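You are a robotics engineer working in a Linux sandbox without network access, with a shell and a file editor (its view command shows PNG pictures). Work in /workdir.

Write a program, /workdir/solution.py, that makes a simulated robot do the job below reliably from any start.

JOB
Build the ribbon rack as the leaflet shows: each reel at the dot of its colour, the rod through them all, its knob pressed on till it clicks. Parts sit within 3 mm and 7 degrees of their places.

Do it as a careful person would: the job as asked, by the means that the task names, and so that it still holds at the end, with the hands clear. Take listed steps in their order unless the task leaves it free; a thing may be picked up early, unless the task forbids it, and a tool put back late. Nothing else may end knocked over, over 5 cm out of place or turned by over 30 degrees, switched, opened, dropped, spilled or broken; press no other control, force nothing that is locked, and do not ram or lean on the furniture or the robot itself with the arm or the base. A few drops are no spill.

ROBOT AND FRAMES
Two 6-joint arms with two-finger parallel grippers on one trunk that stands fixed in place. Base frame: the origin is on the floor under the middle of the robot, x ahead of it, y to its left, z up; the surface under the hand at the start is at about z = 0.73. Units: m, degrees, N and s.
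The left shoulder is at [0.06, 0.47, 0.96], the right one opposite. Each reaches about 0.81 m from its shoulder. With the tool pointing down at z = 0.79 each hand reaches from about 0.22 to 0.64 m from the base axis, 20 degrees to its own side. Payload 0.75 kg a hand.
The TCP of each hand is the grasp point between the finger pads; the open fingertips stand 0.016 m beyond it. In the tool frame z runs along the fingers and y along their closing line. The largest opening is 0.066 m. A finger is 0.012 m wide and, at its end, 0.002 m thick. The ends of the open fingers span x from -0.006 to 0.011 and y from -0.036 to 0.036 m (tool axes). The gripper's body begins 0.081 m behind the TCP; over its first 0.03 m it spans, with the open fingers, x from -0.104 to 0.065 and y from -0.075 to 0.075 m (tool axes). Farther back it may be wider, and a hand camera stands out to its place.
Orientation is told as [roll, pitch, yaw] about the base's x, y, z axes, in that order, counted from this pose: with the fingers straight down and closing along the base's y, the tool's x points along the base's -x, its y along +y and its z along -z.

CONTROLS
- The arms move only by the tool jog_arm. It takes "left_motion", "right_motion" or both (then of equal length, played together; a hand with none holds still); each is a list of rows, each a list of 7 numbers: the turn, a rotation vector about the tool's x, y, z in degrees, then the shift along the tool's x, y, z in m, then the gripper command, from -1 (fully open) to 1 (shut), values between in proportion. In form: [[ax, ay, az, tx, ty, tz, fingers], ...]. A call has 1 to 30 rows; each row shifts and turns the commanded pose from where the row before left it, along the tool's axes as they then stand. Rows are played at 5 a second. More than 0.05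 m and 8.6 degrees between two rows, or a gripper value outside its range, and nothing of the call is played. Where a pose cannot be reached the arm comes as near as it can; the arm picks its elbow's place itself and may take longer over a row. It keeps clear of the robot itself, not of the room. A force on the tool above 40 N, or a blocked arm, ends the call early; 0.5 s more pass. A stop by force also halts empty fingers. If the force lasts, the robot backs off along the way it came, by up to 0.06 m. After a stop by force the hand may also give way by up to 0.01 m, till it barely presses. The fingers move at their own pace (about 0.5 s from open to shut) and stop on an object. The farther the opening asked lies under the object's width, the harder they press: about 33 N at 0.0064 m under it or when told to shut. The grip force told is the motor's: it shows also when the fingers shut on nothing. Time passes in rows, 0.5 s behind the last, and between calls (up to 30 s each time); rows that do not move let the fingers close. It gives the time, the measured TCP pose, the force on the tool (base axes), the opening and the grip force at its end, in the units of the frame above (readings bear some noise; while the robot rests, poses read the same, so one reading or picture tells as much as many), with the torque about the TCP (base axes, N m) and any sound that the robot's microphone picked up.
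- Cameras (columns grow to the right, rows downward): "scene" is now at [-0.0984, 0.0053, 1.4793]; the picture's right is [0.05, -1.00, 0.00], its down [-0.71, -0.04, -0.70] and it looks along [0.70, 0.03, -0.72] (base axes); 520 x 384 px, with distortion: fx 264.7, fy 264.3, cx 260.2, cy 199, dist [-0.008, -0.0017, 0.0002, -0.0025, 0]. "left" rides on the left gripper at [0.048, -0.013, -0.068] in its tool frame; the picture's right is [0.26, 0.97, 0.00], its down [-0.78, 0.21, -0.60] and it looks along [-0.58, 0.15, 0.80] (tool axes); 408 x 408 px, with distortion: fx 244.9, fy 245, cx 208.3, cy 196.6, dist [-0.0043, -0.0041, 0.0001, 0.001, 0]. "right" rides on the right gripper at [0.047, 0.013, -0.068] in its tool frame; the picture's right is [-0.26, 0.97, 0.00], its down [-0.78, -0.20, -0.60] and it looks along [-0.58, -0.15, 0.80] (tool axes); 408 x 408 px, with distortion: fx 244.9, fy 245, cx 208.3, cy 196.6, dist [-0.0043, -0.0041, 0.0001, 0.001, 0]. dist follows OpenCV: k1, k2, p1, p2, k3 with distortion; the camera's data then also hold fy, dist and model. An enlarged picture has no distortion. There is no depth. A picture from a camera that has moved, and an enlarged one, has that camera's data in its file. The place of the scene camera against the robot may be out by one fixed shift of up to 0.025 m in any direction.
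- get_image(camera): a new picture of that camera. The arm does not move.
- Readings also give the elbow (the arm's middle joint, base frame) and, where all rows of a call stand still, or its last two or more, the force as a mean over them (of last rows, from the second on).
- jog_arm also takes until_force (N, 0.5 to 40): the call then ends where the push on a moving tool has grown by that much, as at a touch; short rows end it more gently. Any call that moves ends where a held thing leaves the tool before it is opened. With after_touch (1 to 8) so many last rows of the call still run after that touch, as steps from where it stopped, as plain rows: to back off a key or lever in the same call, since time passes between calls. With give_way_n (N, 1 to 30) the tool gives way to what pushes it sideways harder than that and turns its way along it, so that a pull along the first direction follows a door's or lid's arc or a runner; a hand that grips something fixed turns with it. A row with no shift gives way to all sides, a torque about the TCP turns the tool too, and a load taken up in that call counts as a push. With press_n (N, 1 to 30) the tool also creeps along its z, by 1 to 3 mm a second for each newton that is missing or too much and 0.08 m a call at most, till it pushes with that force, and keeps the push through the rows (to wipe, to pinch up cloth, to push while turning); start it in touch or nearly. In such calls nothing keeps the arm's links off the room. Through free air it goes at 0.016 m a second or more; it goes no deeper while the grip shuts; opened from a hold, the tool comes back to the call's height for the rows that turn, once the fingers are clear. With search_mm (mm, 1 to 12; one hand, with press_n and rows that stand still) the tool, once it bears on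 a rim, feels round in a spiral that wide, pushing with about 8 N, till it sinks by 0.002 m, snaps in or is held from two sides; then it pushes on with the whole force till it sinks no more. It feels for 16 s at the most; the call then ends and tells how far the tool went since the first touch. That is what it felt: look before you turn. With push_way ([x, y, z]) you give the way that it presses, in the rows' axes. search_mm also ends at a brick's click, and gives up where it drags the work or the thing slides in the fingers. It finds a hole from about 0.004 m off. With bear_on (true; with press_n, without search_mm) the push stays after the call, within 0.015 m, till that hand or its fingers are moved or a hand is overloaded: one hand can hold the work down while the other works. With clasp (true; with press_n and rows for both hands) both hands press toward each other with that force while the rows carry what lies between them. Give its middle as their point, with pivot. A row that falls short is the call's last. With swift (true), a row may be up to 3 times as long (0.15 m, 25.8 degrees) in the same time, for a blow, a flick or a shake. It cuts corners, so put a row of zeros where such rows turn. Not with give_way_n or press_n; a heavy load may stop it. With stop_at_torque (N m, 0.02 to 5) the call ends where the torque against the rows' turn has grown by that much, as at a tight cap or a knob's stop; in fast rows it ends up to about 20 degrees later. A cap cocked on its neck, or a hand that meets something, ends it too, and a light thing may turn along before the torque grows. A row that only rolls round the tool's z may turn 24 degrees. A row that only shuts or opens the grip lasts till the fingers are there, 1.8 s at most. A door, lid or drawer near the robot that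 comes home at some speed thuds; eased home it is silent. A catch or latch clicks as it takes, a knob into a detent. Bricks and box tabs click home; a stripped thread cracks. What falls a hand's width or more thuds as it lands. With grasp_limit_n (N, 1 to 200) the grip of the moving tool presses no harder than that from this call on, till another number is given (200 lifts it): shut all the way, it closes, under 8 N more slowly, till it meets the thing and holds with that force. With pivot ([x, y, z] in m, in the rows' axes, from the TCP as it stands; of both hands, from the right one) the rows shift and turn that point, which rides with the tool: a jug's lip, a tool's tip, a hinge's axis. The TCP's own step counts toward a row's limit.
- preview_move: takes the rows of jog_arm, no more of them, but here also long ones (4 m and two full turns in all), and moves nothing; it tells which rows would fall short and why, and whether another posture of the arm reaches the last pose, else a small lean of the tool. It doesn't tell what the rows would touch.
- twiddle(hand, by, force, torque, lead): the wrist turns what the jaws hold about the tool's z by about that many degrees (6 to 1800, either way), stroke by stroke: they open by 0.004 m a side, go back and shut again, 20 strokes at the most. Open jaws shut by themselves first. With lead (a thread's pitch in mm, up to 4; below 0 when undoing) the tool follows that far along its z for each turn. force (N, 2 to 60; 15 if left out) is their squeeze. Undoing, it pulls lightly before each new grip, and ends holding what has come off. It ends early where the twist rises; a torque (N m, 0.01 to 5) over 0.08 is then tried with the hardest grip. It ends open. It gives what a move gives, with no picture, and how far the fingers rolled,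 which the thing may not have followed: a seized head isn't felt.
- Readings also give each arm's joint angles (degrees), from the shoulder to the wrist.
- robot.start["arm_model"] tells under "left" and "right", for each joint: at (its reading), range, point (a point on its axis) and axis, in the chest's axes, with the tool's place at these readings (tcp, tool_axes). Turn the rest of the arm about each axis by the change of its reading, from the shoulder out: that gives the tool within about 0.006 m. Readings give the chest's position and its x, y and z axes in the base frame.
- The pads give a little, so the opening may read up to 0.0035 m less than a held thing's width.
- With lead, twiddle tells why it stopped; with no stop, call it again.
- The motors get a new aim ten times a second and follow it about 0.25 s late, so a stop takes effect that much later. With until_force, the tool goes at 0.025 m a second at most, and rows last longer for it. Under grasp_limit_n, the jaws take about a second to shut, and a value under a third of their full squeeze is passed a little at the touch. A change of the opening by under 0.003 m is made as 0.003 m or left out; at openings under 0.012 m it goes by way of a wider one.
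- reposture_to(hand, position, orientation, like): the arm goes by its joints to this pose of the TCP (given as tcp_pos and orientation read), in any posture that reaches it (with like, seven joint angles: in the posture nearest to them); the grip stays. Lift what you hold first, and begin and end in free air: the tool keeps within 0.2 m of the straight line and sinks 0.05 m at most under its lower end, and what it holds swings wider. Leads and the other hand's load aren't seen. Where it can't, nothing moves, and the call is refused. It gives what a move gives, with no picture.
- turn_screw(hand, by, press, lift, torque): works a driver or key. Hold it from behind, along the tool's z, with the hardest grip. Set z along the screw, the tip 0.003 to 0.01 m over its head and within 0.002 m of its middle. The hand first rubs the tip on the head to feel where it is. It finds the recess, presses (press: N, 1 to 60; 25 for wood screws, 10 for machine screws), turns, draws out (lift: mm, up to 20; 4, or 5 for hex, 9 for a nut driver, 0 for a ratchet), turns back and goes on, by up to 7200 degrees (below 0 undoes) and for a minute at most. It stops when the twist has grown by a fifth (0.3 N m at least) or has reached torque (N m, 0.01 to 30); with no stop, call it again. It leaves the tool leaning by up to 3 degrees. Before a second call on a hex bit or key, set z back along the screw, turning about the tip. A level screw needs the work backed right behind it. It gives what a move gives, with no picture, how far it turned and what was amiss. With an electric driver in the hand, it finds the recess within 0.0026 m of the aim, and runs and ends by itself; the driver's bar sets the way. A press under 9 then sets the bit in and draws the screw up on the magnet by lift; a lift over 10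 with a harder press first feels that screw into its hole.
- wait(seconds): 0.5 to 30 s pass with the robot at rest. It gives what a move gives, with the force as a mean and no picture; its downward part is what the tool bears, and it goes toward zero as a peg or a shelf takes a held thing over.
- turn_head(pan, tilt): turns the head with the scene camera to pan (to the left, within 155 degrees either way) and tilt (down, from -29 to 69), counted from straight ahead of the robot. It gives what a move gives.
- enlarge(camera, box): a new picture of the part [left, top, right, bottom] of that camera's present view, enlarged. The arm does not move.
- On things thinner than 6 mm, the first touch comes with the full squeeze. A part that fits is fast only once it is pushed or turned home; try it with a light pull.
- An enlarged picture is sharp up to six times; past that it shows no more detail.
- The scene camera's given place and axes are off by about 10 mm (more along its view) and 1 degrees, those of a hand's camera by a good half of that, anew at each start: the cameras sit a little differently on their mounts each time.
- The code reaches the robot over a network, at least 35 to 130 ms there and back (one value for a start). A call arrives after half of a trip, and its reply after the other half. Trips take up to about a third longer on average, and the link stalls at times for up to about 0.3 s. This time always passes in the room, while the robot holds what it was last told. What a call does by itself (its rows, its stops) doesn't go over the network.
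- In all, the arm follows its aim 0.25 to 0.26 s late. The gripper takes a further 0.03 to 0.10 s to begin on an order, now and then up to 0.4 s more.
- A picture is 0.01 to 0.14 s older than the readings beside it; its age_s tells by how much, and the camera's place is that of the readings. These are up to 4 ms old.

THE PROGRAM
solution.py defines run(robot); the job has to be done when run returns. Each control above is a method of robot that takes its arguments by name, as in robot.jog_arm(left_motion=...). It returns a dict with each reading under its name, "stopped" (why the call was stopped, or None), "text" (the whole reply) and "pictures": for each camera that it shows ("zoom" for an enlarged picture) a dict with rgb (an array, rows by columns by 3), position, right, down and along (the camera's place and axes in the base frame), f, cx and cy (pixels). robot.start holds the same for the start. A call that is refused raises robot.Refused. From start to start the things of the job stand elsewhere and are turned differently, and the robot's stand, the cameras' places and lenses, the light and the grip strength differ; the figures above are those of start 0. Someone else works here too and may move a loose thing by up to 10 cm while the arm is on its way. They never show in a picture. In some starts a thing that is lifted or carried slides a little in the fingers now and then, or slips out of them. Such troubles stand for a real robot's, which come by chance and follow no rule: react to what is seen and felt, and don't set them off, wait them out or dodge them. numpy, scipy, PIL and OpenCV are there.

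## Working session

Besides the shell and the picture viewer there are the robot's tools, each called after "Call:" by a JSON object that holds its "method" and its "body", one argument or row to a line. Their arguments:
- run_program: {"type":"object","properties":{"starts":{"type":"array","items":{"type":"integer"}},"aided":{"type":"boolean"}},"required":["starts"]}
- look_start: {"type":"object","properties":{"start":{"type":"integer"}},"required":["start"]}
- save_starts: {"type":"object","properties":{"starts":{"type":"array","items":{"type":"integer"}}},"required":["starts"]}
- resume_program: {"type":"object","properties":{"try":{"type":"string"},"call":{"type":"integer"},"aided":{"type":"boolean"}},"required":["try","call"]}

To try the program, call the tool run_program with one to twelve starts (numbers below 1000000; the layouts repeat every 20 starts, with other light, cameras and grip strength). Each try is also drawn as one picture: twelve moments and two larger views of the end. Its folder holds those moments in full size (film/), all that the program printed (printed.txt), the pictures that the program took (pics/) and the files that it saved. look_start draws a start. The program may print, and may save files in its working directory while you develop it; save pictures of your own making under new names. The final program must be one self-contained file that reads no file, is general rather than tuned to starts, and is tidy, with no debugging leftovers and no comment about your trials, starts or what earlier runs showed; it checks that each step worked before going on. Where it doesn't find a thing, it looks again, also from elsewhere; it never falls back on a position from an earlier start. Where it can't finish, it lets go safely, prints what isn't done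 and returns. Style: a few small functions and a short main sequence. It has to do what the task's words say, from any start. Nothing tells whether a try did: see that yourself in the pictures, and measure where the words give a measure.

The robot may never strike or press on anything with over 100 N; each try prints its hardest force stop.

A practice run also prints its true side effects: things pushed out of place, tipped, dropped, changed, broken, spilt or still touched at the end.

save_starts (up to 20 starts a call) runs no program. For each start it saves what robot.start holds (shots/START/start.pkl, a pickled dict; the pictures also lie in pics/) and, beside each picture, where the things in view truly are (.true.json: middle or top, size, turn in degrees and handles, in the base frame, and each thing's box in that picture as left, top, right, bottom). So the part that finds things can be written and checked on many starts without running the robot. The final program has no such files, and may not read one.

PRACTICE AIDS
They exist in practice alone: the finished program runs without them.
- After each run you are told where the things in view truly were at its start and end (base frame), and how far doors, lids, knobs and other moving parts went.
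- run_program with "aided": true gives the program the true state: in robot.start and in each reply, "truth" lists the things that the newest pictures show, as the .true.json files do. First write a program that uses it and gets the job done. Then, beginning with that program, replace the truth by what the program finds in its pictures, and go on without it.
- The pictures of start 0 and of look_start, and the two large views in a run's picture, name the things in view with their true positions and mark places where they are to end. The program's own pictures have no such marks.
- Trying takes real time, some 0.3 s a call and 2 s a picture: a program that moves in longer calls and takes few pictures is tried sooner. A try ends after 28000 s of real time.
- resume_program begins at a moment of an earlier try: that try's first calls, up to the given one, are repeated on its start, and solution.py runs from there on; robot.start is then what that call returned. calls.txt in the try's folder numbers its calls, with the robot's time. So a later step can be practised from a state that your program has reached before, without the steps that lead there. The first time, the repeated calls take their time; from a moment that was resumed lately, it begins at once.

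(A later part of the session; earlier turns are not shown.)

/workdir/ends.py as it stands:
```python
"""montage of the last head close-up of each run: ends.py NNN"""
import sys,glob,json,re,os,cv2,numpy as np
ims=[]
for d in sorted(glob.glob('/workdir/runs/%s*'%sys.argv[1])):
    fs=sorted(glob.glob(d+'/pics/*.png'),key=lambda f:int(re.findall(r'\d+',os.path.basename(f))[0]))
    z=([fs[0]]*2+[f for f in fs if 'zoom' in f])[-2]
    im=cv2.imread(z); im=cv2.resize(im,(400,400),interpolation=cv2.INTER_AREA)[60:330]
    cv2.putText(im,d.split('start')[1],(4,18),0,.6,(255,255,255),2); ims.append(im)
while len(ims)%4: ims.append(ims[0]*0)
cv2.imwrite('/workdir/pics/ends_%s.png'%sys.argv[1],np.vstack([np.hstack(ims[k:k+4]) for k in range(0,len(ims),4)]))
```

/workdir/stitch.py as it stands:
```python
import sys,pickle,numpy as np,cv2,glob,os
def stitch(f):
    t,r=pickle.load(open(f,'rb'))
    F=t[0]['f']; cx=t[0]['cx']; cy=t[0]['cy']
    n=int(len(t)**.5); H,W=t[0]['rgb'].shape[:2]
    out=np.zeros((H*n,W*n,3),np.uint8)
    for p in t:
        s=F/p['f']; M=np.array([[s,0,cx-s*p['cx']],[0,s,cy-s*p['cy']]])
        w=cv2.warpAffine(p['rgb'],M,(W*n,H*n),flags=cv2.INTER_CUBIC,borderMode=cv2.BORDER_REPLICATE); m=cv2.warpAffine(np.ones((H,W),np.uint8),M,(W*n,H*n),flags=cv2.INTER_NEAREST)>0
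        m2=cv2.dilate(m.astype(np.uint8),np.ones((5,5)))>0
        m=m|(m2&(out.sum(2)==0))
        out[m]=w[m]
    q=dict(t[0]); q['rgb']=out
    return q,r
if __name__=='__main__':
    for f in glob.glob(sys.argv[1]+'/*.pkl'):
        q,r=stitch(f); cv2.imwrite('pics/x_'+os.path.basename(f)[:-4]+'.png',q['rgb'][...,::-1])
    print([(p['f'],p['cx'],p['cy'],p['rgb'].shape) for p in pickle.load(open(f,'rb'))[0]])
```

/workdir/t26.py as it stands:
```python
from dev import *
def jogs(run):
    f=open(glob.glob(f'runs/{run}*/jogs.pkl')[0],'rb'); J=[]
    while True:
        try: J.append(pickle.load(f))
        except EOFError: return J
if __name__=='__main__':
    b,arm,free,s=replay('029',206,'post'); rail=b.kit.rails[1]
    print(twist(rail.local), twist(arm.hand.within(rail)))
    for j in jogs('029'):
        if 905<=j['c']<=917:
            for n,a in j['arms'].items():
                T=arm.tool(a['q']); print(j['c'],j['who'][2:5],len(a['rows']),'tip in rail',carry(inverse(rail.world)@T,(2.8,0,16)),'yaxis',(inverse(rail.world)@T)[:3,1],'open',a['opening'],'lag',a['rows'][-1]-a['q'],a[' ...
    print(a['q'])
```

Call:
{"method": "run_program", "body": {
  "starts": [500,501,502,503,504,505,506,507,508,509,510,511]
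}}

```text
start 500: the program ran to its end; ended at 1210 s after 953 calls; force stops 0; side effects: none; picture: runs/061_start500/film.png
truly, at the start (base frame, m): ribbon rack base middle [0.581, 0.029, 0.759], turned -94.0 degrees; rack end middle [0.402, -0.253, 0.766], turned -90.0 degrees; rack end middle [0.401, -0.343, 0.766], turned -90.0 degrees; rack divider middle [0.567, -0.204, 0.766], turned -90.0 degrees; rack divider middle [0.567, -0.252, 0.766], turned -90.0 degrees; rack divider middle [0.566, -0.3, 0.766], turned -90.0 degrees; rack divider middle [0.566, -0.348, 0.766], turned -90.0 degrees; rack divider middle [0.566, -0.396, 0.766], turned -90.0 degrees; ribbon reel middle [0.435, 0.302, 0.767], turned 0.0 degrees; ribbon reel middle [0.56, 0.226, 0.767], turned 0.0 degrees; ribbon reel middle [0.436, 0.377, 0.767], turned 0.0 degrees; ribbon reel middle [0.561, 0.376, 0.767], turned 0.0 degrees; ribbon reel middle [0.435, 0.227, 0.767], turned 0.0 degrees; ribbon reel middle [0.56, 0.301, 0.767], turned 0.0 degrees; reel rod middle [0.423, -0.004, 0.755], turned 180.0 degrees; guide rail middle [0.376, -0.003, 0.75], turned -90.0 degrees
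truly, at the end (base frame, m): ribbon rack base middle [0.535, 0.014, 0.759], turned -89.0 degrees; rack end middle [0.533, 0.116, 0.786], turned -89.0 degrees; rack end middle [0.537, -0.088, 0.786], turned 91.0 degrees; rack divider middle [0.533, 0.082, 0.786], turned -88.0 degrees; rack divider middle [0.534, 0.048, 0.786], turned -89.0 degrees; rack divider middle [0.535, 0.014, 0.786], turned -89.0 degrees; rack divider middle [0.536, -0.02, 0.786], turned -89.0 degrees; rack divider middle [0.536, -0.053, 0.786], turned -89.0 degrees; ribbon reel middle [0.534, 0.1, 0.799], turned 1.0 degrees; ribbon reel middle [0.534, 0.065, 0.799], turned 1.0 degrees; ribbon reel middle [0.535, 0.031, 0.799], turned 1.0 degrees; ribbon reel middle [0.534, -0.003, 0.799], turned 1.0 degrees; ribbon reel middle [0.535, -0.038, 0.799], turned 1.0 degrees; ribbon reel middle [0.537, -0.068, 0.799], turned 1.0 degrees; reel rod middle [0.535, 0.012, 0.798], turned -179.0 degrees; guide rail middle [0.586, 0.015, 0.787], turned -89.0 degrees

start 501: the program ran to its end; ended at 1295 s after 1001 calls; force stops 0; side effects: none; picture: runs/061_start501/film.png
truly, at the start (base frame, m): ribbon rack base middle [0.501, 0.017, 0.759], turned 76.0 degrees; rack end middle [0.346, -0.265, 0.766], turned -90.0 degrees; rack end middle [0.346, -0.355, 0.766], turned -90.0 degrees; rack divider middle [0.51, -0.214, 0.766], turned -90.0 degrees; rack divider middle [0.511, -0.262, 0.766], turned -90.0 degrees; rack divider middle [0.511, -0.31, 0.766], turned -90.0 degrees; rack divider middle [0.511, -0.358, 0.766], turned -90.0 degrees; rack divider middle [0.511, -0.406, 0.766], turned -90.0 degrees; ribbon reel middle [0.373, 0.29, 0.767], turned 0.0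 degrees; ribbon reel middle [0.498, 0.216, 0.767], turned 0.0 degrees; ribbon reel middle [0.373, 0.365, 0.767], turned 0.0 degrees; ribbon reel middle [0.498, 0.366, 0.767], turned 0.0 degrees; ribbon reel middle [0.373, 0.215, 0.767], turned 0.0 degrees; ribbon reel middle [0.498, 0.291, 0.767], turned 0.0 degrees; reel rod middle [0.364, -0.016, 0.755], turned -180.0 degrees; guide rail middle [0.317, -0.015, 0.75], turned -90.0 degrees
truly, at the end (base frame, m): ribbon rack base middle [0.461, -0.008, 0.759], turned 90.0 degrees; rack end middle [0.462, 0.094, 0.786], turned -90.0 degrees; rack end middle [0.461, -0.11, 0.786], turned -89.0 degrees; rack divider middle [0.462, 0.06, 0.786], turned -90.0 degrees; rack divider middle [0.462, 0.026, 0.786], turned -90.0 degrees; rack divider middle [0.462, -0.008, 0.786], turned -90.0 degrees; rack divider middle [0.462, -0.042, 0.786], turned -90.0 degrees; rack divider middle [0.462, -0.076, 0.786], turned -90.0 degrees; ribbon reel middle [0.462, -0.093, 0.799], turned 0.0 degrees; ribbon reel middle [0.46, -0.058, 0.799], turned 0.0 degrees; ribbon reel middle [0.462, -0.025, 0.799], turned 180.0 degrees; ribbon reel middle [0.462, 0.009, 0.799], turned 0.0 degrees; ribbon reel middle [0.462, 0.043, 0.799], turned 0.0 degrees; ribbon reel middle [0.461, 0.077, 0.799], turned -1.0 degrees; reel rod middle [0.462, -0.006, 0.798], turned 180.0 degrees; guide rail middle [0.511, -0.007, 0.787], turned -90.0 degrees

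start 502: the program ran to its end; ended at 1091 s after 867 calls; force stops 0; side effects: none; picture: runs/061_start502/film.png
truly, at the start (base frame, m): ribbon rack base middle [0.479, -0.001, 0.759], turned -89.0 degrees; rack end middle [0.359, -0.253, 0.766], turned -89.0 degrees; rack end middle [0.361, -0.343, 0.766], turned -89.0 degrees; rack divider middle [0.523, -0.2, 0.766], turned -89.0 degrees; rack divider middle [0.524, -0.248, 0.766], turned -89.0 degrees; rack divider middle [0.525, -0.296, 0.766], turned -89.0 degrees; rack divider middle [0.526, -0.344, 0.766], turned -89.0 degrees; rack divider middle [0.527, -0.392, 0.766], turned -89.0 degrees; ribbon reel middle [0.377, 0.302, 0.767], turned 1.0 degrees; ribbon reel middle [0.504, 0.23, 0.767], turned 1.0 degrees; ribbon reel middle [0.376, 0.377, 0.767], turned 1.0 degrees; ribbon reel middle [0.501, 0.38, 0.767], turned 1.0 degrees; ribbon reel middle [0.379, 0.227, 0.767], turned 1.0 degrees; ribbon reel middle [0.502, 0.305, 0.767], turned 1.0 degrees; reel rod middle [0.373, -0.004, 0.755], turned -179.0 degrees; guide rail middle [0.326, -0.004, 0.75], turned -89.0 degrees
truly, at the end (base frame, m): ribbon rack base middle [0.479, -0.001, 0.759], turned -89.0 degrees; rack end middle [0.477, 0.101, 0.786], turned -89.0 degrees; rack end middle [0.481, -0.103, 0.786], turned -89.0 degrees; rack divider middle [0.477, 0.067, 0.786], turned -88.0 degrees; rack divider middle [0.478, 0.033, 0.786], turned -88.0 degrees; rack divider middle [0.479, -0.001, 0.786], turned -89.0 degrees; rack divider middle [0.48, -0.035, 0.786], turned -89.0 degrees; rack divider middle [0.481, -0.069, 0.786], turned -89.0 degrees; ribbon reel middle [0.478, 0.083, 0.799], turned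 -179.0 degrees; ribbon reel middle [0.478, 0.049, 0.799], turned 1.0 degrees; ribbon reel middle [0.479, 0.016, 0.799], turned -178.0 degrees; ribbon reel middle [0.478, -0.019, 0.799], turned 1.0 degrees; ribbon reel middle [0.479, -0.053, 0.799], turned 1.0 degrees; ribbon reel middle [0.482, -0.084, 0.799], turned 1.0 degrees; reel rod middle [0.479, -0.002, 0.798], turned -179.0 degrees; guide rail middle [0.529, -0.001, 0.787], turned -89.0 degrees

start 503: the program ran to its end; ended at 2749 s after 2471 calls; force stops 0; side effects: none; picture: runs/061_start503/film.png
truly, at the start (base frame, m): ribbon rack base middle [0.547, -0.148, 0.759], turned 88.0 degrees; rack end middle [0.392, -0.369, 0.766], turned -90.0 degrees; rack end middle [0.392, -0.459, 0.766], turned -90.0 degrees; rack divider middle [0.557, -0.319, 0.766], turned -90.0 degrees; rack divider middle [0.557, -0.367, 0.766], turned -90.0 degrees; rack divider middle [0.557, -0.415, 0.766], turned -90.0 degrees; rack divider middle [0.557, -0.463, 0.766], turned -90.0 degrees; rack divider middle [0.557, -0.511, 0.766], turned -90.0 degrees; ribbon reel middle [0.422, 0.186, 0.767], turned 0.0 degrees; ribbon reel middle [0.546, 0.111, 0.767], turned 0.0 degrees; ribbon reel middle [0.422, 0.261, 0.767], turned 0.0 degrees; ribbon reel middle [0.547, 0.261, 0.767], turned 0.0 degrees; ribbon reel middle [0.421, 0.111, 0.767], turned 0.0 degrees; ribbon reel middle [0.547, 0.186, 0.767], turned 0.0 degrees; reel rod middle [0.411, -0.12, 0.755], turned 180.0 degrees; guide rail middle [0.364, -0.119, 0.75], turned -90.0 degrees
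truly, at the end (base frame, m): ribbon rack base middle [0.518, -0.148, 0.759], turned 89.0 degrees; rack end middle [0.52, -0.045, 0.786], turned -90.0 degrees; rack end middle [0.532, -0.239, 0.805], turned -87.0 degrees; rack divider middle [0.521, -0.078, 0.788], turned -91.0 degrees; rack divider middle [0.522, -0.112, 0.791], turned -90.0 degrees; rack divider middle [0.523, -0.145, 0.794], turned -91.0 degrees; rack divider middle [0.524, -0.177, 0.798], turned -90.0 degrees; rack divider middle [0.521, -0.208, 0.805], turned -87.0 degrees; ribbon reel middle [0.53, -0.222, 0.811], turned -10.0 degrees; ribbon reel middle [0.528, -0.192, 0.809], turned -8.0 degrees; ribbon reel middle [0.526, -0.159, 0.805], turned -10.0 degrees; ribbon reel middle [0.523, -0.128, 0.802], turned -119.0 degrees; ribbon reel middle [0.521, -0.095, 0.8], turned -170.0 degrees; ribbon reel middle [0.52, -0.062, 0.799], turned -1.0 degrees; reel rod middle [0.525, -0.135, 0.807], turned 6.0 degrees; guide rail middle [0.596, -0.142, 0.767], turned -75.0 degrees
Stopped: the rail would not go into its place. Not in place: 1 x rail.

start 504: the program ran to its end; ended at 1414 s after 1063 calls; force stops 0; side effects: none; picture: runs/061_start504/film.png
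truly, at the start (base frame, m): ribbon rack base middle [0.443, 0.024, 0.759], turned -99.0 degrees; rack end middle [0.31, -0.247, 0.766], turned -90.0 degrees; rack end middle [0.309, -0.337, 0.766], turned -90.0 degrees; rack divider middle [0.475, -0.198, 0.766], turned -90.0 degrees; rack divider middle [0.475, -0.246, 0.766], turned -90.0 degrees; rack divider middle [0.475, -0.294, 0.766], turned -90.0 degrees; rack divider middle [0.474, -0.342, 0.766], turned -90.0 degrees; rack divider middle [0.474, -0.39, 0.766], turned -90.0 degrees; ribbon reel middle [0.342, 0.308, 0.767], turned 0.0 degrees; ribbon reel middle [0.467, 0.232, 0.767], turned 0.0 degrees; ribbon reel middle [0.343, 0.383, 0.767], turned 0.0 degrees; ribbon reel middle [0.468, 0.382, 0.767], turned 0.0 degrees; ribbon reel middle [0.342, 0.233, 0.767], turned 0.0 degrees; ribbon reel middle [0.467, 0.307, 0.767], turned 0.0 degrees; reel rod middle [0.33, 0.002, 0.755], turned 180.0 degrees; guide rail middle [0.283, 0.003, 0.75], turned -90.0 degrees
truly, at the end (base frame, m): ribbon rack base middle [0.424, -0.011, 0.759], turned -96.0 degrees; rack end middle [0.436, 0.09, 0.786], turned 84.0 degrees; rack end middle [0.414, -0.112, 0.786], turned 84.0 degrees; rack divider middle [0.432, 0.057, 0.786], turned -96.0 degrees; rack divider middle [0.428, 0.023, 0.786], turned -96.0 degrees; rack divider middle [0.424, -0.011, 0.786], turned -96.0 degrees; rack divider middle [0.42, -0.044, 0.786], turned -96.0 degrees; rack divider middle [0.417, -0.078, 0.786], turned -96.0 degrees; ribbon reel middle [0.434, 0.072, 0.799], turned 174.0 degrees; ribbon reel middle [0.43, 0.038, 0.799], turned -6.0 degrees; ribbon reel middle [0.426, 0.007, 0.799], turned 174.0 degrees; ribbon reel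 middle [0.422, -0.027, 0.799], turned -6.0 degrees; ribbon reel middle [0.418, -0.063, 0.799], turned 173.0 degrees; ribbon reel middle [0.416, -0.095, 0.799], turned -6.0 degrees; reel rod middle [0.425, -0.012, 0.798], turned 174.0 degrees; guide rail middle [0.474, -0.016, 0.787], turned -96.0 degrees

start 505: the program ran to its end; ended at 1211 s after 894 calls; force stops 0; side effects: none; picture: runs/061_start505/film.png
truly, at the start (base frame, m): ribbon rack base middle [0.524, 0.048, 0.759], turned -94.0 degrees; rack end middle [0.361, -0.268, 0.766], turned -88.0 degrees; rack end middle [0.364, -0.358, 0.766], turned -88.0 degrees; rack divider middle [0.524, -0.212, 0.766], turned -88.0 degrees; rack divider middle [0.525, -0.26, 0.766], turned -88.0 degrees; rack divider middle [0.527, -0.308, 0.766], turned -88.0 degrees; rack divider middle [0.529, -0.356, 0.766], turned -88.0 degrees; rack divider middle [0.531, -0.404, 0.766], turned -88.0 degrees; ribbon reel middle [0.37, 0.287, 0.767], turned 2.0 degrees; ribbon reel middle [0.497, 0.217, 0.767], turned 2.0 degrees; ribbon reel middle [0.367, 0.362, 0.767], turned 2.0 degrees; ribbon reel middle [0.492, 0.367, 0.767], turned 2.0 degrees; ribbon reel middle [0.372, 0.212, 0.767], turned 2.0 degrees; ribbon reel middle [0.495, 0.292, 0.767], turned 2.0 degrees; reel rod middle [0.371, -0.019, 0.755], turned -178.0 degrees; guide rail middle [0.324, -0.02, 0.75], turned -88.0 degrees
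truly, at the end (base frame, m): ribbon rack base middle [0.482, 0.005, 0.759], turned -87.0 degrees; rack end middle [0.477, 0.107, 0.786], turned -88.0 degrees; rack end middle [0.487, -0.097, 0.786], turned -88.0 degrees; rack divider middle [0.479, 0.073, 0.786], turned -87.0 degrees; rack divider middle [0.481, 0.039, 0.786], turned -87.0 degrees; rack divider middle [0.483, 0.005, 0.786], turned -87.0 degrees; rack divider middle [0.484, -0.029, 0.786], turned -87.0 degrees; rack divider middle [0.486, -0.063, 0.786], turned -87.0 degrees; ribbon reel middle [0.478, 0.09, 0.799], turned -177.0 degrees; ribbon reel middle [0.481, 0.056, 0.799], turned 3.0 degrees; ribbon reel middle [0.482, 0.023, 0.799], turned -177.0 degrees; ribbon reel middle [0.482, -0.012, 0.799], turned 3.0 degrees; ribbon reel middle [0.484, -0.046, 0.799], turned 3.0 degrees; ribbon reel middle [0.487, -0.079, 0.799], turned 3.0 degrees; reel rod middle [0.482, 0.004, 0.798], turned -177.0 degrees; guide rail middle [0.531, 0.006, 0.787], turned -87.0 degrees

start 506: the program ran to its end; ended at 1216 s after 971 calls; force stops 0; side effects: none; picture: runs/061_start506/film.png
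truly, at the start (base frame, m): ribbon rack base middle [0.488, -0.016, 0.759], turned -87.0 degrees; rack end middle [0.351, -0.306, 0.766], turned -91.0 degrees; rack end middle [0.349, -0.396, 0.766], turned -91.0 degrees; rack divider middle [0.517, -0.259, 0.766], turned -91.0 degrees; rack divider middle [0.516, -0.307, 0.766], turned -91.0 degrees; rack divider middle [0.515, -0.355, 0.766], turned -91.0 degrees; rack divider middle [0.514, -0.403, 0.766], turned -91.0 degrees; rack divider middle [0.513, -0.451, 0.766], turned -91.0 degrees; ribbon reel middle [0.39, 0.249, 0.767], turned -1.0 degrees; ribbon reel middle [0.513, 0.172, 0.767], turned -1.0 degrees; ribbon reel middle [0.391, 0.324, 0.767], turned -1.0 degrees; ribbon reel middle [0.516, 0.322, 0.767], turned -1.0 degrees; ribbon reel middle [0.388, 0.174, 0.767], turned -1.0 degrees; ribbon reel middle [0.515, 0.247, 0.767], turned -1.0 degrees; reel rod middle [0.374, -0.057, 0.755], turned 179.0 degrees; guide rail middle [0.327, -0.055, 0.75], turned -91.0 degrees
truly, at the end (base frame, m): ribbon rack base middle [0.477, -0.068, 0.759], turned -89.0 degrees; rack end middle [0.476, 0.034, 0.786], turned 90.0 degrees; rack end middle [0.479, -0.17, 0.786], turned -89.0 degrees; rack divider middle [0.476, 0.0, 0.786], turned -89.0 degrees; rack divider middle [0.477, -0.033, 0.786], turned -89.0 degrees; rack divider middle [0.478, -0.068, 0.786], turned -89.0 degrees; rack divider middle [0.478, -0.102, 0.786], turned -89.0 degrees; rack divider middle [0.478, -0.136, 0.786], turned -89.0 degrees; ribbon reel middle [0.477, 0.017, 0.799], turned 1.0 degrees; ribbon reel middle [0.477, -0.018, 0.799], turned 1.0 degrees; ribbon reel middle [0.476, -0.052, 0.799], turned 1.0 degrees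; ribbon reel middle [0.478, -0.085, 0.799], turned 1.0 degrees; ribbon reel middle [0.479, -0.119, 0.799], turned 1.0 degrees; ribbon reel middle [0.478, -0.152, 0.799], turned 1.0 degrees; reel rod middle [0.477, -0.069, 0.798], turned -179.0 degrees; guide rail middle [0.527, -0.067, 0.787], turned -89.0 degrees

start 507: the program ran to its end; ended at 1143 s after 892 calls; force stops 0; side effects: none; picture: runs/061_start507/film.png
truly, at the start (base frame, m): ribbon rack base middle [0.479, -0.061, 0.759], turned -90.0 degrees; rack end middle [0.353, -0.31, 0.766], turned -90.0 degrees; rack end middle [0.353, -0.4, 0.766], turned -90.0 degrees; rack divider middle [0.518, -0.261, 0.766], turned -90.0 degrees; rack divider middle [0.518, -0.309, 0.766], turned -90.0 degrees; rack divider middle [0.518, -0.357, 0.766], turned -90.0 degrees; rack divider middle [0.518, -0.405, 0.766], turned -90.0 degrees; rack divider middle [0.518, -0.453, 0.766], turned -90.0 degrees; ribbon reel middle [0.384, 0.245, 0.767], turned 0.0 degrees; ribbon reel middle [0.508, 0.169, 0.767], turned 0.0 degrees; ribbon reel middle [0.384, 0.32, 0.767], turned 0.0 degrees; ribbon reel middle [0.509, 0.319, 0.767], turned 0.0 degrees; ribbon reel middle [0.383, 0.17, 0.767], turned 0.0 degrees; ribbon reel middle [0.509, 0.244, 0.767], turned 0.0 degrees; reel rod middle [0.373, -0.061, 0.755], turned 180.0 degrees; guide rail middle [0.326, -0.06, 0.75], turned -90.0 degrees
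truly, at the end (base frame, m): ribbon rack base middle [0.479, -0.061, 0.759], turned -90.0 degrees; rack end middle [0.479, 0.042, 0.786], turned -90.0 degrees; rack end middle [0.479, -0.162, 0.786], turned -90.0 degrees; rack divider middle [0.479, 0.008, 0.786], turned -90.0 degrees; rack divider middle [0.479, -0.027, 0.786], turned -90.0 degrees; rack divider middle [0.479, -0.061, 0.786], turned -90.0 degrees; rack divider middle [0.479, -0.095, 0.786], turned -90.0 degrees; rack divider middle [0.479, -0.129, 0.786], turned -90.0 degrees; ribbon reel middle [0.478, 0.024, 0.799], turned 0.0 degrees; ribbon reel middle [0.478, -0.01, 0.799], turned 0.0 degrees; ribbon reel middle [0.478, -0.044, 0.799], turned 0.0 degrees; ribbon reel middle [0.48, -0.08, 0.799], turned 0.0 degrees; ribbon reel middle [0.478, -0.112, 0.799], turned -3.0 degrees; ribbon reel middle [0.478, -0.145, 0.799], turned 0.0 degrees; reel rod middle [0.479, -0.062, 0.798], turned -180.0 degrees; guide rail middle [0.53, -0.059, 0.787], turned -90.0 degrees

start 508: the program ran to its end; ended at 1288 s after 953 calls; force stops 0; side effects: none; picture: runs/061_start508/film.png
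truly, at the start (base frame, m): ribbon rack base middle [0.53, -0.01, 0.759], turned -90.0 degrees; rack end middle [0.405, -0.26, 0.766], turned -90.0 degrees; rack end middle [0.405, -0.35, 0.766], turned -90.0 degrees; rack divider middle [0.57, -0.21, 0.766], turned -90.0 degrees; rack divider middle [0.57, -0.258, 0.766], turned -90.0 degrees; rack divider middle [0.57, -0.306, 0.766], turned -90.0 degrees; rack divider middle [0.57, -0.354, 0.766], turned -90.0 degrees; rack divider middle [0.57, -0.402, 0.766], turned -90.0 degrees; ribbon reel middle [0.434, 0.295, 0.767], turned 0.0 degrees; ribbon reel middle [0.559, 0.22, 0.767], turned 0.0 degrees; ribbon reel middle [0.434, 0.37, 0.767], turned 0.0 degrees; ribbon reel middle [0.559, 0.37, 0.767], turned 0.0 degrees; ribbon reel middle [0.434, 0.22, 0.767], turned 0.0 degrees; ribbon reel middle [0.559, 0.295, 0.767], turned 0.0 degrees; reel rod middle [0.424, -0.011, 0.755], turned -180.0 degrees; guide rail middle [0.377, -0.01, 0.75], turned -90.0 degrees
truly, at the end (base frame, m): ribbon rack base middle [0.528, -0.009, 0.759], turned -90.0 degrees; rack end middle [0.527, 0.093, 0.786], turned -90.0 degrees; rack end middle [0.528, -0.111, 0.786], turned -89.0 degrees; rack divider middle [0.528, 0.059, 0.786], turned -90.0 degrees; rack divider middle [0.528, 0.025, 0.786], turned -90.0 degrees; rack divider middle [0.528, -0.01, 0.786], turned -90.0 degrees; rack divider middle [0.529, -0.043, 0.786], turned -90.0 degrees; rack divider middle [0.529, -0.078, 0.786], turned -90.0 degrees; ribbon reel middle [0.529, 0.075, 0.799], turned 0.0 degrees; ribbon reel middle [0.529, 0.042, 0.799], turned 0.0 degrees; ribbon reel middle [0.529, 0.009, 0.799], turned 0.0 degrees; ribbon reel middle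 [0.529, -0.027, 0.799], turned 0.0 degrees; ribbon reel middle [0.528, -0.06, 0.799], turned 0.0 degrees; ribbon reel middle [0.528, -0.094, 0.799], turned 0.0 degrees; reel rod middle [0.528, -0.011, 0.798], turned -180.0 degrees; guide rail middle [0.578, -0.008, 0.787], turned -90.0 degrees

start 509: the program ran to its end; ended at 1308 s after 993 calls; force stops 0; side effects: none; picture: runs/061_start509/film.png
truly, at the start (base frame, m): ribbon rack base middle [0.542, 0.1, 0.759], turned -74.0 degrees; rack end middle [0.408, -0.195, 0.766], turned -88.0 degrees; rack end middle [0.411, -0.285, 0.766], turned -88.0 degrees; rack divider middle [0.572, -0.141, 0.766], turned -88.0 degrees; rack divider middle [0.573, -0.189, 0.766], turned -88.0 degrees; rack divider middle [0.574, -0.237, 0.766], turned -88.0 degrees; rack divider middle [0.576, -0.284, 0.766], turned -88.0 degrees; rack divider middle [0.577, -0.332, 0.766], turned -88.0 degrees; ribbon reel middle [0.421, 0.36, 0.767], turned 2.0 degrees; ribbon reel middle [0.548, 0.289, 0.767], turned 2.0 degrees; ribbon reel middle [0.419, 0.435, 0.767], turned 2.0 degrees; ribbon reel middle [0.544, 0.439, 0.767], turned 2.0 degrees; ribbon reel middle [0.423, 0.285, 0.767], turned 2.0 degrees; ribbon reel middle [0.546, 0.364, 0.767], turned 2.0 degrees; reel rod middle [0.42, 0.054, 0.755], turned -178.0 degrees; guide rail middle [0.373, 0.054, 0.75], turned -88.0 degrees
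truly, at the end (base frame, m): ribbon rack base middle [0.52, 0.072, 0.759], turned -86.0 degrees; rack end middle [0.514, 0.174, 0.786], turned -86.0 degrees; rack end middle [0.527, -0.03, 0.786], turned 94.0 degrees; rack divider middle [0.515, 0.14, 0.786], turned -86.0 degrees; rack divider middle [0.517, 0.106, 0.786], turned -86.0 degrees; rack divider middle [0.52, 0.072, 0.786], turned -86.0 degrees; rack divider middle [0.522, 0.038, 0.786], turned -86.0 degrees; rack divider middle [0.525, 0.004, 0.786], turned -86.0 degrees; ribbon reel middle [0.515, 0.157, 0.799], turned -176.0 degrees; ribbon reel middle [0.517, 0.122, 0.799], turned 4.0 degrees; ribbon reel middle [0.52, 0.089, 0.799], turned 4.0 degrees; ribbon reel middle [0.521, 0.055, 0.799], turned 4.0 degrees; ribbon reel middle [0.524, 0.021, 0.799], turned 4.0 degrees; ribbon reel middle [0.527, -0.012, 0.799], turned 4.0 degrees; reel rod middle [0.52, 0.071, 0.798], turned -176.0 degrees; guide rail middle [0.57, 0.075, 0.787], turned -86.0 degrees

start 510: the program ran to its end; ended at 1229 s after 935 calls; force stops 0; side effects: none; picture: runs/061_start510/film.png
truly, at the start (base frame, m): ribbon rack base middle [0.479, -0.012, 0.759], turned -89.0 degrees; rack end middle [0.358, -0.264, 0.766], turned -89.0 degrees; rack end middle [0.359, -0.354, 0.766], turned -89.0 degrees; rack divider middle [0.522, -0.212, 0.766], turned -89.0 degrees; rack divider middle [0.523, -0.26, 0.766], turned -89.0 degrees; rack divider middle [0.523, -0.308, 0.766], turned -89.0 degrees; rack divider middle [0.524, -0.356, 0.766], turned -89.0 degrees; rack divider middle [0.525, -0.404, 0.766], turned -89.0 degrees; ribbon reel middle [0.378, 0.291, 0.767], turned 1.0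 degrees; ribbon reel middle [0.504, 0.218, 0.767], turned 1.0 degrees; ribbon reel middle [0.377, 0.366, 0.767], turned 1.0 degrees; ribbon reel middle [0.502, 0.368, 0.767], turned 1.0 degrees; ribbon reel middle [0.379, 0.216, 0.767], turned 1.0 degrees; ribbon reel middle [0.503, 0.293, 0.767], turned 1.0 degrees; reel rod middle [0.373, -0.015, 0.755], turned -179.0 degrees; guide rail middle [0.326, -0.015, 0.75], turned -89.0 degrees
truly, at the end (base frame, m): ribbon rack base middle [0.478, -0.013, 0.759], turned -89.0 degrees; rack end middle [0.477, 0.089, 0.786], turned 91.0 degrees; rack end middle [0.48, -0.115, 0.786], turned 92.0 degrees; rack divider middle [0.477, 0.055, 0.786], turned -89.0 degrees; rack divider middle [0.478, 0.021, 0.786], turned -89.0 degrees; rack divider middle [0.479, -0.013, 0.786], turned -89.0 degrees; rack divider middle [0.479, -0.047, 0.786], turned -89.0 degrees; rack divider middle [0.48, -0.081, 0.786], turned -89.0 degrees; ribbon reel middle [0.477, 0.071, 0.799], turned -179.0 degrees; ribbon reel middle [0.478, 0.039, 0.799], turned 2.0 degrees; ribbon reel middle [0.479, 0.006, 0.799], turned -179.0 degrees; ribbon reel middle [0.478, -0.03, 0.799], turned 1.0 degrees; ribbon reel middle [0.48, -0.064, 0.799], turned 1.0 degrees; ribbon reel middle [0.481, -0.097, 0.799], turned 1.0 degrees; reel rod middle [0.478, -0.014, 0.798], turned -179.0 degrees; guide rail middle [0.528, -0.011, 0.787], turned -89.0 degrees

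start 511: the program ran to its end; ended at 1095 s after 893 calls; force stops 0; side effects: none; picture: runs/061_start511/film.png
truly, at the start (base frame, m): ribbon rack base middle [0.531, -0.115, 0.759], turned -91.0 degrees; rack end middle [0.4, -0.362, 0.766], turned -91.0 degrees; rack end middle [0.398, -0.452, 0.766], turned -91.0 degrees; rack divider middle [0.566, -0.316, 0.766], turned -91.0 degrees; rack divider middle [0.565, -0.364, 0.766], turned -91.0 degrees; rack divider middle [0.564, -0.412, 0.766], turned -91.0 degrees; rack divider middle [0.562, -0.46, 0.766], turned -91.0 degrees; rack divider middle [0.561, -0.508, 0.766], turned -91.0 degrees; ribbon reel middle [0.442, 0.192, 0.767], turned -1.0 degrees; ribbon reel middle [0.565, 0.115, 0.767], turned -1.0 degrees; ribbon reel middle [0.444, 0.267, 0.767], turned -1.0 degrees; ribbon reel middle [0.569, 0.264, 0.767], turned -1.0 degrees; ribbon reel middle [0.44, 0.117, 0.767], turned -1.0 degrees; ribbon reel middle [0.567, 0.189, 0.767], turned -1.0 degrees; reel rod middle [0.425, -0.113, 0.755], turned 179.0 degrees; guide rail middle [0.378, -0.111, 0.75], turned -91.0 degrees
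truly, at the end (base frame, m): ribbon rack base middle [0.531, -0.115, 0.759], turned -91.0 degrees; rack end middle [0.533, -0.013, 0.786], turned -92.0 degrees; rack end middle [0.529, -0.217, 0.786], turned -91.0 degrees; rack divider middle [0.532, -0.047, 0.786], turned -91.0 degrees; rack divider middle [0.532, -0.081, 0.786], turned -91.0 degrees; rack divider middle [0.531, -0.115, 0.786], turned -91.0 degrees; rack divider middle [0.531, -0.149, 0.786], turned -91.0 degrees; rack divider middle [0.53, -0.183, 0.786], turned -91.0 degrees; ribbon reel middle [0.533, -0.03, 0.799], turned 0.0 degrees; ribbon reel middle [0.533, -0.064, 0.799], turned -1.0 degrees; ribbon reel middle [0.53, -0.097, 0.799], turned -1.0 degrees; ribbon reel middle [0.53, -0.133, 0.799], turned -1.0 degrees; ribbon reel middle [0.531, -0.165, 0.799], turned 179.0 degrees; ribbon reel middle [0.528, -0.199, 0.799], turned -1.0 degrees; reel rod middle [0.532, -0.116, 0.798], turned 179.0 degrees; guide rail middle [0.582, -0.116, 0.787], turned -91.0 degrees
```

View /workdir/runs/061_start503/film.png

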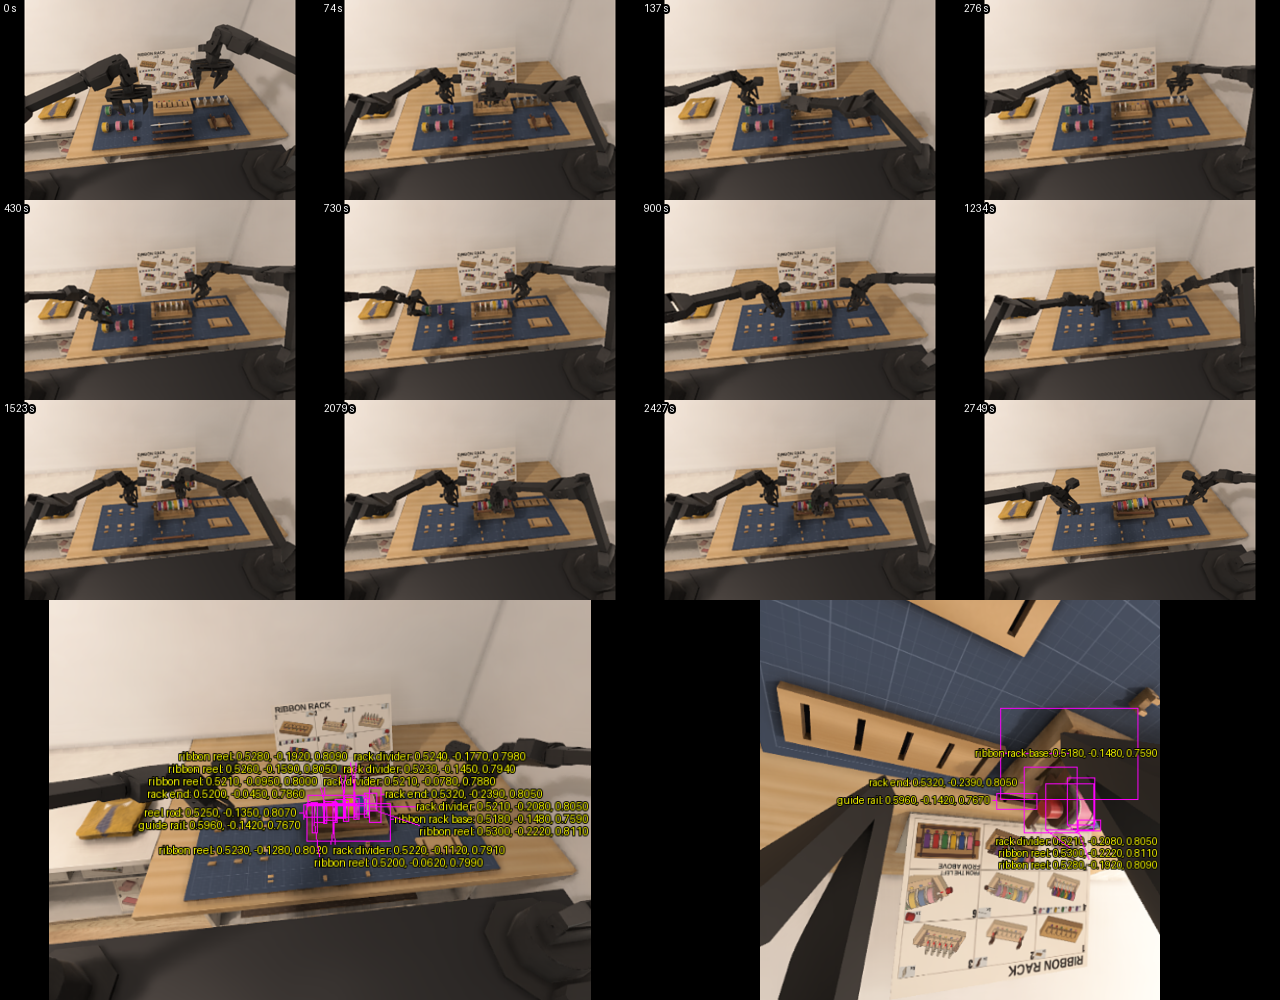

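```bash
cd /workdir; python3 ends.py 061; cat dev.py; cat t54.py; cat exp/debug.py; ls runs/061_start503; ls runs/061_start503/pics | wc -l; head -c 1500 runs/061_start503/calls.txt
```

```text
import sys,pickle,glob,os
for f in sorted(glob.glob('/workdir/src/[a-z]_*.py')): exec(compile(open(f).read(),f,'exec'))
from stitch import stitch
DBG=[]
def campose(p):
    T=np.eye(4); R=np.c_[p['right'],p['down'],p['along']]; u,_,v=np.linalg.svd(R); T[:3,:3]=u@v; T[:3,3]=np.array(p['position'])*1000; return T
def overlay(m,sc=1,found=True):
    im=cv2.resize(m.view.rgb.astype(np.uint8),None,fx=sc,fy=sc,interpolation=cv2.INTER_CUBIC)
    px=m.view.project(m.in_camera())
    ok=(m.weight>0.1)&(np.abs(m.misses())<1.2) if hasattr(m,'found') else np.ones(len(px),bool)
    for p,g in zip(px,ok):
        cv2.circle(im,tuple(np.round(((p+0.5)*sc-0.5)*16).astype(int)),14,(0,255,0) if g else (255,0,255),-1,cv2.LINE_AA,4)
    return im
def save(name,ims,cols=2):
    h=max(i.shape[0] for i in ims); w=max(i.shape[1] for i in ims); rows=(len(ims)+cols-1)//cols
    M=np.zeros((h*rows,w*cols,3),np.uint8)
    for k,i in enumerate(ims): M[(k//cols)*h:(k//cols)*h+i.shape[0],(k%cols)*w:(k%cols)*w+i.shape[1]]=i
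    cv2.imwrite(name,M[...,::-1])
np.set_printoptions(precision=2,suppress=True,linewidth=170)
def plot(series,w=520,h=170,title=''):
    """series: list of (x,y,colour,line)"""
    im=np.full((h,w,3),255,np.uint8)
    xs=np.concatenate([np.asarray(s[0],float) for s in series]); ys=np.concatenate([np.asarray(s[1],float) for s in series])
    x0,x1,y0,y1=np.nanmin(xs),np.nanmax(xs),np.nanmin(ys),np.nanmax(ys)
    P=lambda x,y:(int(45+(x-x0)/(x1-x0+1e-9)*(w-55)),int(h-18-(y-y0)/(y1-y0+1e-9)*(h-28)))
    if y0<0<y1: cv2.line(im,P(x0,0),P(x1,0),(200,200,200))
    if x0<0<x1: cv2.line(im,P(0,y0),P(0,y1),(200,200,200))
    for x,y,c,l in series:
        p=[P(a,b) for a,b in zip(x,y) if np.isfinite(b)]
        if l: cv2.polylines(im,[np.array(p)],False,c,1,cv2.LINE_AA)
        else:
            for q in p: cv2.circle(im,q,2,c,-1)
    for t,q in (('%.2f'%y1,(0,12)),('%.2f'%y0,(0,h-18)),('%.1f'%x0,(45,h-3)),('%.1f'%x1,(w-45,h-3)),(title,(w//2,12))): cv2.putText(im,t,q,0,0.38,(0,0,0))
    cv2.rectangle(im,(0,0),(w-1,h-1),(180,180,180)); return im
import json,re
def loadpic(f):
    j=json.load(open(f[:-4]+'.json')); j['rgb']=cv2.imread(f)[...,::-1].copy(); return j
class Fake:
    def __init__(s,n=0): s.start=pickle.load(open('/workdir/shots/%d/start.pkl'%n,'rb'))
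    def enlarge(s,camera,box):
        p=s.start['pictures'][camera]; v=View(p,None); k=408/(box[2]-box[0])
        rgb=cv2.resize(v.rgb[box[1]:box[3],box[0]:box[2]],(408,408),interpolation=cv2.INTER_CUBIC).clip(0,255)
        return dict(pictures=dict(zoom=dict(rgb=rgb,f=v.f*k,cx=(p['cx']-box[0]+0.5)*k-0.5,cy=(p['cy']-box[1]+0.5)*k-0.5)))
    def wait(s,**k): return s.start
    def get_image(s,camera): return s.start
def every(b): return [b.kit.table]+b.kit.things+[x for a in b.arms for x in a.bodies+a.limbs]+[b.head]+[x for a in b.arms for x in (a.camera,a.grasp)]+[b.kit.leaflet]
OLD='unknown mat wood slot white brown steel black hole dot red pink yellow green blue purple'.split()
@cache
def states(run):
    f=open(glob.glob(f'/workdir/runs/{run}*/states.pkl')[0],'rb'); out={}
    while True:
        try: s=pickle.load(f); out[s['n']]=s
        except EOFError: return out
def replay(run,n,when='pre',b=None):
    s=states(run)[n]; b=b or Bench(Fake()); E=every(b); old=len(E)-1>len(s['pre'])
    if old: E.remove(b.kit.holders)
    else:
        b.lost=[E[k] for k in s['lost']]
        for a,e in zip(b.arms,s['errors']): a.errors=e.copy()
    for x,T,p,ps in zip(E,s[when],s['parent'],s['paints']):
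        x.local=T.copy(); x.parent=E[p] if p>=0 else None
        if len(ps)==len(x.solids) and x.name!='knob':
            for so,q in zip(x.solids,ps): so.paint=PAINT_NAMES.index(OLD[q]) if old else q
    for a,h in zip(b.arms,s['held']): a.held=E[h] if h>=0 else None
    fs=sorted(glob.glob(glob.glob(f'/workdir/runs/{run}*')[0]+'/pics/*.png'),key=lambda f:int(re.findall(r'\d+',os.path.basename(f))[0]))
    first=[k for k,f in enumerate(fs[:8]) if 'left' in f and 'right' in fs[k+1] and 'scene' in fs[k+2]][0]
    cams={c.name:c for c in (b.head,b.left.camera,b.right.camera)}
    b.views=[View(loadpic(fs[first+s['pic']+k]),cams[c]) for k,c in enumerate(s['cams'])]
    return b,(b.left if s['arm']=='left' else b.right),{E[k]:v for k,v in s['free'].items()},s
from t26 import *
run,n,c0,c1=sys.argv[1],*map(int,sys.argv[2:5])
b,arm,free,s=replay(run,n,'post'); base=b.kit.base
print('errors',arm.errors, 'base',twist(base.world))
for j in jogs(run):
    if c0<=j['c']<=c1:
        for nm,a in j['arms'].items():
            ar=b.left if nm=='left' else b.right
            T=inverse(base.world)@ar.tool(a['q']); print(j['c'],nm[0],j['who'][2:4],len(a['rows']),'tip',carry(T,(2.8,0,16)).round(1),'z',T[:3,2].round(2),'x',T[:3,0].round(2),'open %.1f'%a['opening'],'q',a['q'].round(1),'lag',(a['rows'][-1]-a['q']).round(1),a['force'])

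# ---- debugging wrappers (practice only)
import sys,time,pickle,traceback
PICS=[0]; STATES=open('states.pkl','wb'); JOGS=open('jogs.pkl','wb'); LAST=[None]; FINDS=open('finds.pkl','wb')
def every(b): return [b.kit.table]+b.kit.things+[x for a in b.arms for x in a.bodies+a.limbs]+[b.head]+[x for a in b.arms for x in (a.camera,a.grasp)]+[b.kit.leaflet]
np.set_printoptions(precision=1,suppress=True,linewidth=220,floatmode='fixed')
SHOT=[0]; CALLS=[0]; LOGF=open('log.txt','w'); T0=time.time()
def log(*a): print(*a,file=LOGF,flush=True)
def shot(name,fit,sc=1.25):
    ims=[]
    for m in fit.marks:
        v=m.view; k=sc*408/max(v.size)
        im=cv2.resize(v.rgb.clip(0,255).astype(np.uint8),None,fx=k,fy=k,interpolation=cv2.INTER_CUBIC)
        px=v.project(m.in_camera()); ok=(m.weight>0.1)&(np.abs(m.misses())<1.2)
        for p,g in zip(px,ok): cv2.circle(im,tuple(np.round(((p+0.5)*k-0.5)*16).astype(int)),13,(0,255,0) if g else (255,0,255),-1,cv2.LINE_AA,4)
        ims.append(cv2.copyMakeBorder(im,0,max(0,510-im.shape[0]),0,0,0)[:510])
    if ims: cv2.imwrite('s%03d_%s.jpg'%(SHOT[0],name),np.hstack(ims)[...,::-1],[cv2.IMWRITE_JPEG_QUALITY,85])
class Counting:
    def __init__(s,r): s.r=r; s.start=r.start; s.Refused=r.Refused
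    def __getattr__(s,n):
        def f(**k):
            CALLS[0]+=1; r=getattr(s.r,n)(**k)
            PICS[0]+=len(r.get('pictures',()))
            if r.get('truth'): LAST[0]=r['truth']
            extra=[l for l in r['text'].split('\n') if n in('jog_arm','wait') and not l.startswith(('t:','left_','right_','chest','head','stops so far','left joints','right joints'))and 'joints allow' not in l]
            if extra and any(e.strip() for e in extra): log('   TEXT',CALLS[0],' | '.join(extra)[:300])
            return r
        return f
_jog=jog
def jog(aims,**kw):
    before={a.name:(a.q.copy(),a.aim.copy()) for a in aims}
    r=_jog(aims,**kw); who=[sys._getframe(k).f_code.co_name for k in range(1,6) ]
    pickle.dump(dict(c=CALLS[0],t=r['t'],who=who,arms={a.name:dict(q0=before[a.name][0],aim0=before[a.name][1],rows=np.array(v),q=a.q.copy(),mate=a.mate.q.copy(),force=r[a.name+'_wrist_force'],held=a.held and a.held.name,opening=a.opening) for a,v in aims.items()}),JOGS); JOGS.flush()
    if len(aims)==2: log('   both c%d'%CALLS[0],r['left_wrist_force'],r['right_wrist_force'],r.get('heard'),r['stopped'])
    return r
_look=Bench.look
def look(self,arm,free={},*a,**k):
    before={b:b.local.copy() for b in [arm.hand,*free]}
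    E=every(self); pre=[b.local.copy() for b in E]; pic=PICS[0]; spread=arm.spread()
    fit=_look(self,arm,free,*a,**k)
    pickle.dump(dict(n=SHOT[0]+1,pic=pic,arm=arm.name,pre=pre,post=[b.local.copy() for b in E],parent=[E.index(b.parent) if b.parent else -1 for b in E],spread=spread,lost=[E.index(b) for b in self.lost],
        errors=[x.errors.copy() for x in self.arms],free={E.index(b):v for b,v in free.items()},cams=[v.camera.name for v in self.views],paints=[[s.paint for s in b.solids] for b in E],held=[E.index(x.held) if x.held else -1 for x in self.arms]),STATES); STATES.flush()
    SHOT[0]+=1; fr=sys._getframe(1); job=None
    while fr.f_code.co_name in('look','check'):
        if isinstance(fr.f_locals.get('self'),Delivery): job=fr.f_locals['self']
        fr=fr.f_back
    who=fr.f_code.co_name
    s='  s%03d c%d %s %s %.2f'%(SHOT[0],CALLS[0],who,arm.name[0],fit.agreement()[0])
    for b,T in before.items():
        t=twist(inverse(T)@b.local); shown=arm.held if b is arm.grasp else b
        s+=' | %s %.1f/%.1f'%(b.name,np.linalg.norm(t[:3]),np.linalg.norm(t[3:]))
        if b is not arm.hand and shown is not None: s+=' (%.2f %d)'%fit.agreement(shown)
    if job: s+=' miss %s'%np.r_[job.miss(),job.part.miss(job.place)[3:]]
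    log(s); shot(who,fit); return fit
Bench.look=look
def traced(name,say,owner=None):
    f=getattr(owner,name) if owner else globals()[name]
    def g(*a,**k):
        try: r=f(*a,**k)
        except (Stuck,Missing) as e:
            log('!!',name,'c%d %ds'%(CALLS[0],time.time()-T0),type(e).__name__,e); raise
        s=say(r,*a)
        if s is not None: log(name,'c%d %ds'%(CALLS[0],time.time()-T0),s)
        return r
    if owner: setattr(owner,name,g)
    else: globals()[name]=g
def where(p): return '%s %s'%(p.parent.name,twist(p.local))
traced('plan',lambda w,b,p,*a:'%s cost %.1f'%(p.name,w.cost)+' %s tilt %d across %d at %s -> %s'%(w.arm.name,np.degrees(np.arccos(-w.grip.pose[2,2])),w.grip.across,w.grip.pose[:3,3],where(w.place)))
traced('grasp',lambda r,b,p,w:'%s open %.1f grip err %s'%(p.name,w.arm.opening,twist(inverse(p.world@w.turn@w.grip.pose)@w.arm.hand.world)))
traced('put',lambda r,b,a,pl:'%s base %s'%([(p.name,p.miss(pl)) for p in b.kit.parts if p.sits(pl,10,30)],twist(b.kit.base.local)[[0,1,5]]))
traced('colour_costs',lambda r,b,spots,m:' '.join('%s%.2f/%.2f'%(PAINT_NAMES[COLOURS[c[COLOURS].argmin()]][:2],c[COLOURS].min(),c[WOOD]) for c in r))
traced('match_reels',lambda r,b:'%s %s'%([b.kit.reels.index(x) for x in r[0]],r[1]))
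traced('draw_base',lambda r,b:None)
traced('find_base',lambda r,b:'%s %s'%(r,twist(b.kit.base.local)[[0,1,5]]),Bench)
traced('find_leaflet',lambda r,b:'%s'%twist(b.kit.leaflet.local)[[0,1,5]],Bench)
traced('find_mat',lambda r,b:'%s %s'%(r,twist(b.kit.mat.local)[[0,1,5]]),Bench)
traced('calibrate',lambda r,b,a,v:'%s %s'%(r,a.camera.local[:3,3]),Bench)
traced('press_home',lambda r,b:'ok %s'%where(b.kit.knob))
traced('inspect',lambda r,*a:'ok')
traced('set_aside',lambda r,*a:'ok')
traced('locate_part',lambda r,b,p:'%s %s world middle %s'%(p.name,where(p),carry(p.world,p.middle)))
traced('work',lambda r,*a:'ok')
def truth(name):
    return [(t.get('name'),t.get('middle'),t.get('turn')) for t in LAST[0] or () if name in str(t.get('name'))]
_confirm=best_fit
def best_fit(bench,part,skin,sightings,poses):
    r=_confirm(bench,part,skin,sightings,poses); T=part.local
    fit=Fit(bench.views,bench.bodies+[part],{part:[.01]*6},[part],(3,)); part.local=T
    SHOT[0]+=1; shot('confirm',fit); log('  s%03d confirm %ds %.2f (%.2f %d) %s'%(SHOT[0],time.time()-T0,r,*fit.agreement(),where(part)),carry(part.world,part.middle)); pickle.dump(dict(n=SHOT[0],truth=LAST[0],part=every(bench).index(part),ok=r,local=part.local),FINDS); FINDS.flush(); return r
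_run=run
def run(robot):
    try: _run(Counting(robot))
    except Exception: log(traceback.format_exc()); raise
    log('END c%d %ds'%(CALLS[0],time.time()-T0))
calls.txt
film
film.png
pics
printed.txt
solution.py
2176
1 1.4 s wait
2 1.5 s get_image
3 1.6 s get_image
4 1.7 s get_image
5 1.8 s get_image
6 6.5 s enlarge
7 10.1 s jog_arm
8 11.3 s jog_arm
9 11.3 s get_image
10 12.6 s jog_arm
11 12.6 s get_image
12 15.0 s jog_arm
13 15.1 s get_image
14 20.4 s jog_arm
15 20.5 s get_image
16 24.1 s jog_arm
17 24.2 s get_image
18 27.7 s jog_arm
19 28.9 s jog_arm
20 28.9 s get_image
21 30.1 s jog_arm
22 30.2 s get_image
23 32.8 s jog_arm
24 32.8 s get_image
25 38.4 s jog_arm
26 38.5 s get_image
27 41.6 s jog_arm
28 41.6 s get_image
29 41.9 s enlarge
30 42.9 s enlarge
31 45.8 s jog_arm
32 45.9 s get_image
33 46.0 s enlarge
34 49.5 s jog_arm
35 49.6 s get_image
36 49.6 s enlarge
37 52.4 s jog_arm
38 52.5 s get_image
39 52.6 s enlarge
40 56.5 s jog_arm
41 56.6 s get_image
42 56.7 s enlarge
43 59.5 s jog_arm
44 59.5 s get_image
45 59.6 s enlarge
46 63.8 s jog_arm
47 63.9 s get_image
48 64.0 s enlarge
49 67.5 s jog_arm
50 71.7 s jog_arm
51 71.8 s get_image
52 72.1 s get_image
53 73.9 s jog_arm
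54 74.0 s get_image
55 75.6 s jog_arm
56 76.7 s jog_arm
57 77.9 s jog_arm
58 83.3 s jog_arm
59 84.5 s jog_arm
60 86.5 s jog_arm
61 90.9 s jog_arm
62 93.9 s jog_arm
63 94.0 s enlarge
64 98.5 s jog_arm
65 104.8 s jog_arm
66 104.9 s get_image
67 105.2 s get_image
68 107.1 s jog_arm
69 107.2 s get_image
70 108.4 s jog_arm
71 109.8 s jog_arm
72 111.2 s jog_arm
73 112.1 s jog_arm
74 113.2 s jog_arm
75 114.4 s jog_arm
76 114.5 s get_image
77 116.5 s jog_arm
78 118.2 s jog_arm
79 122.4 s jog_arm
80 122.5 s get_image
81 122
```

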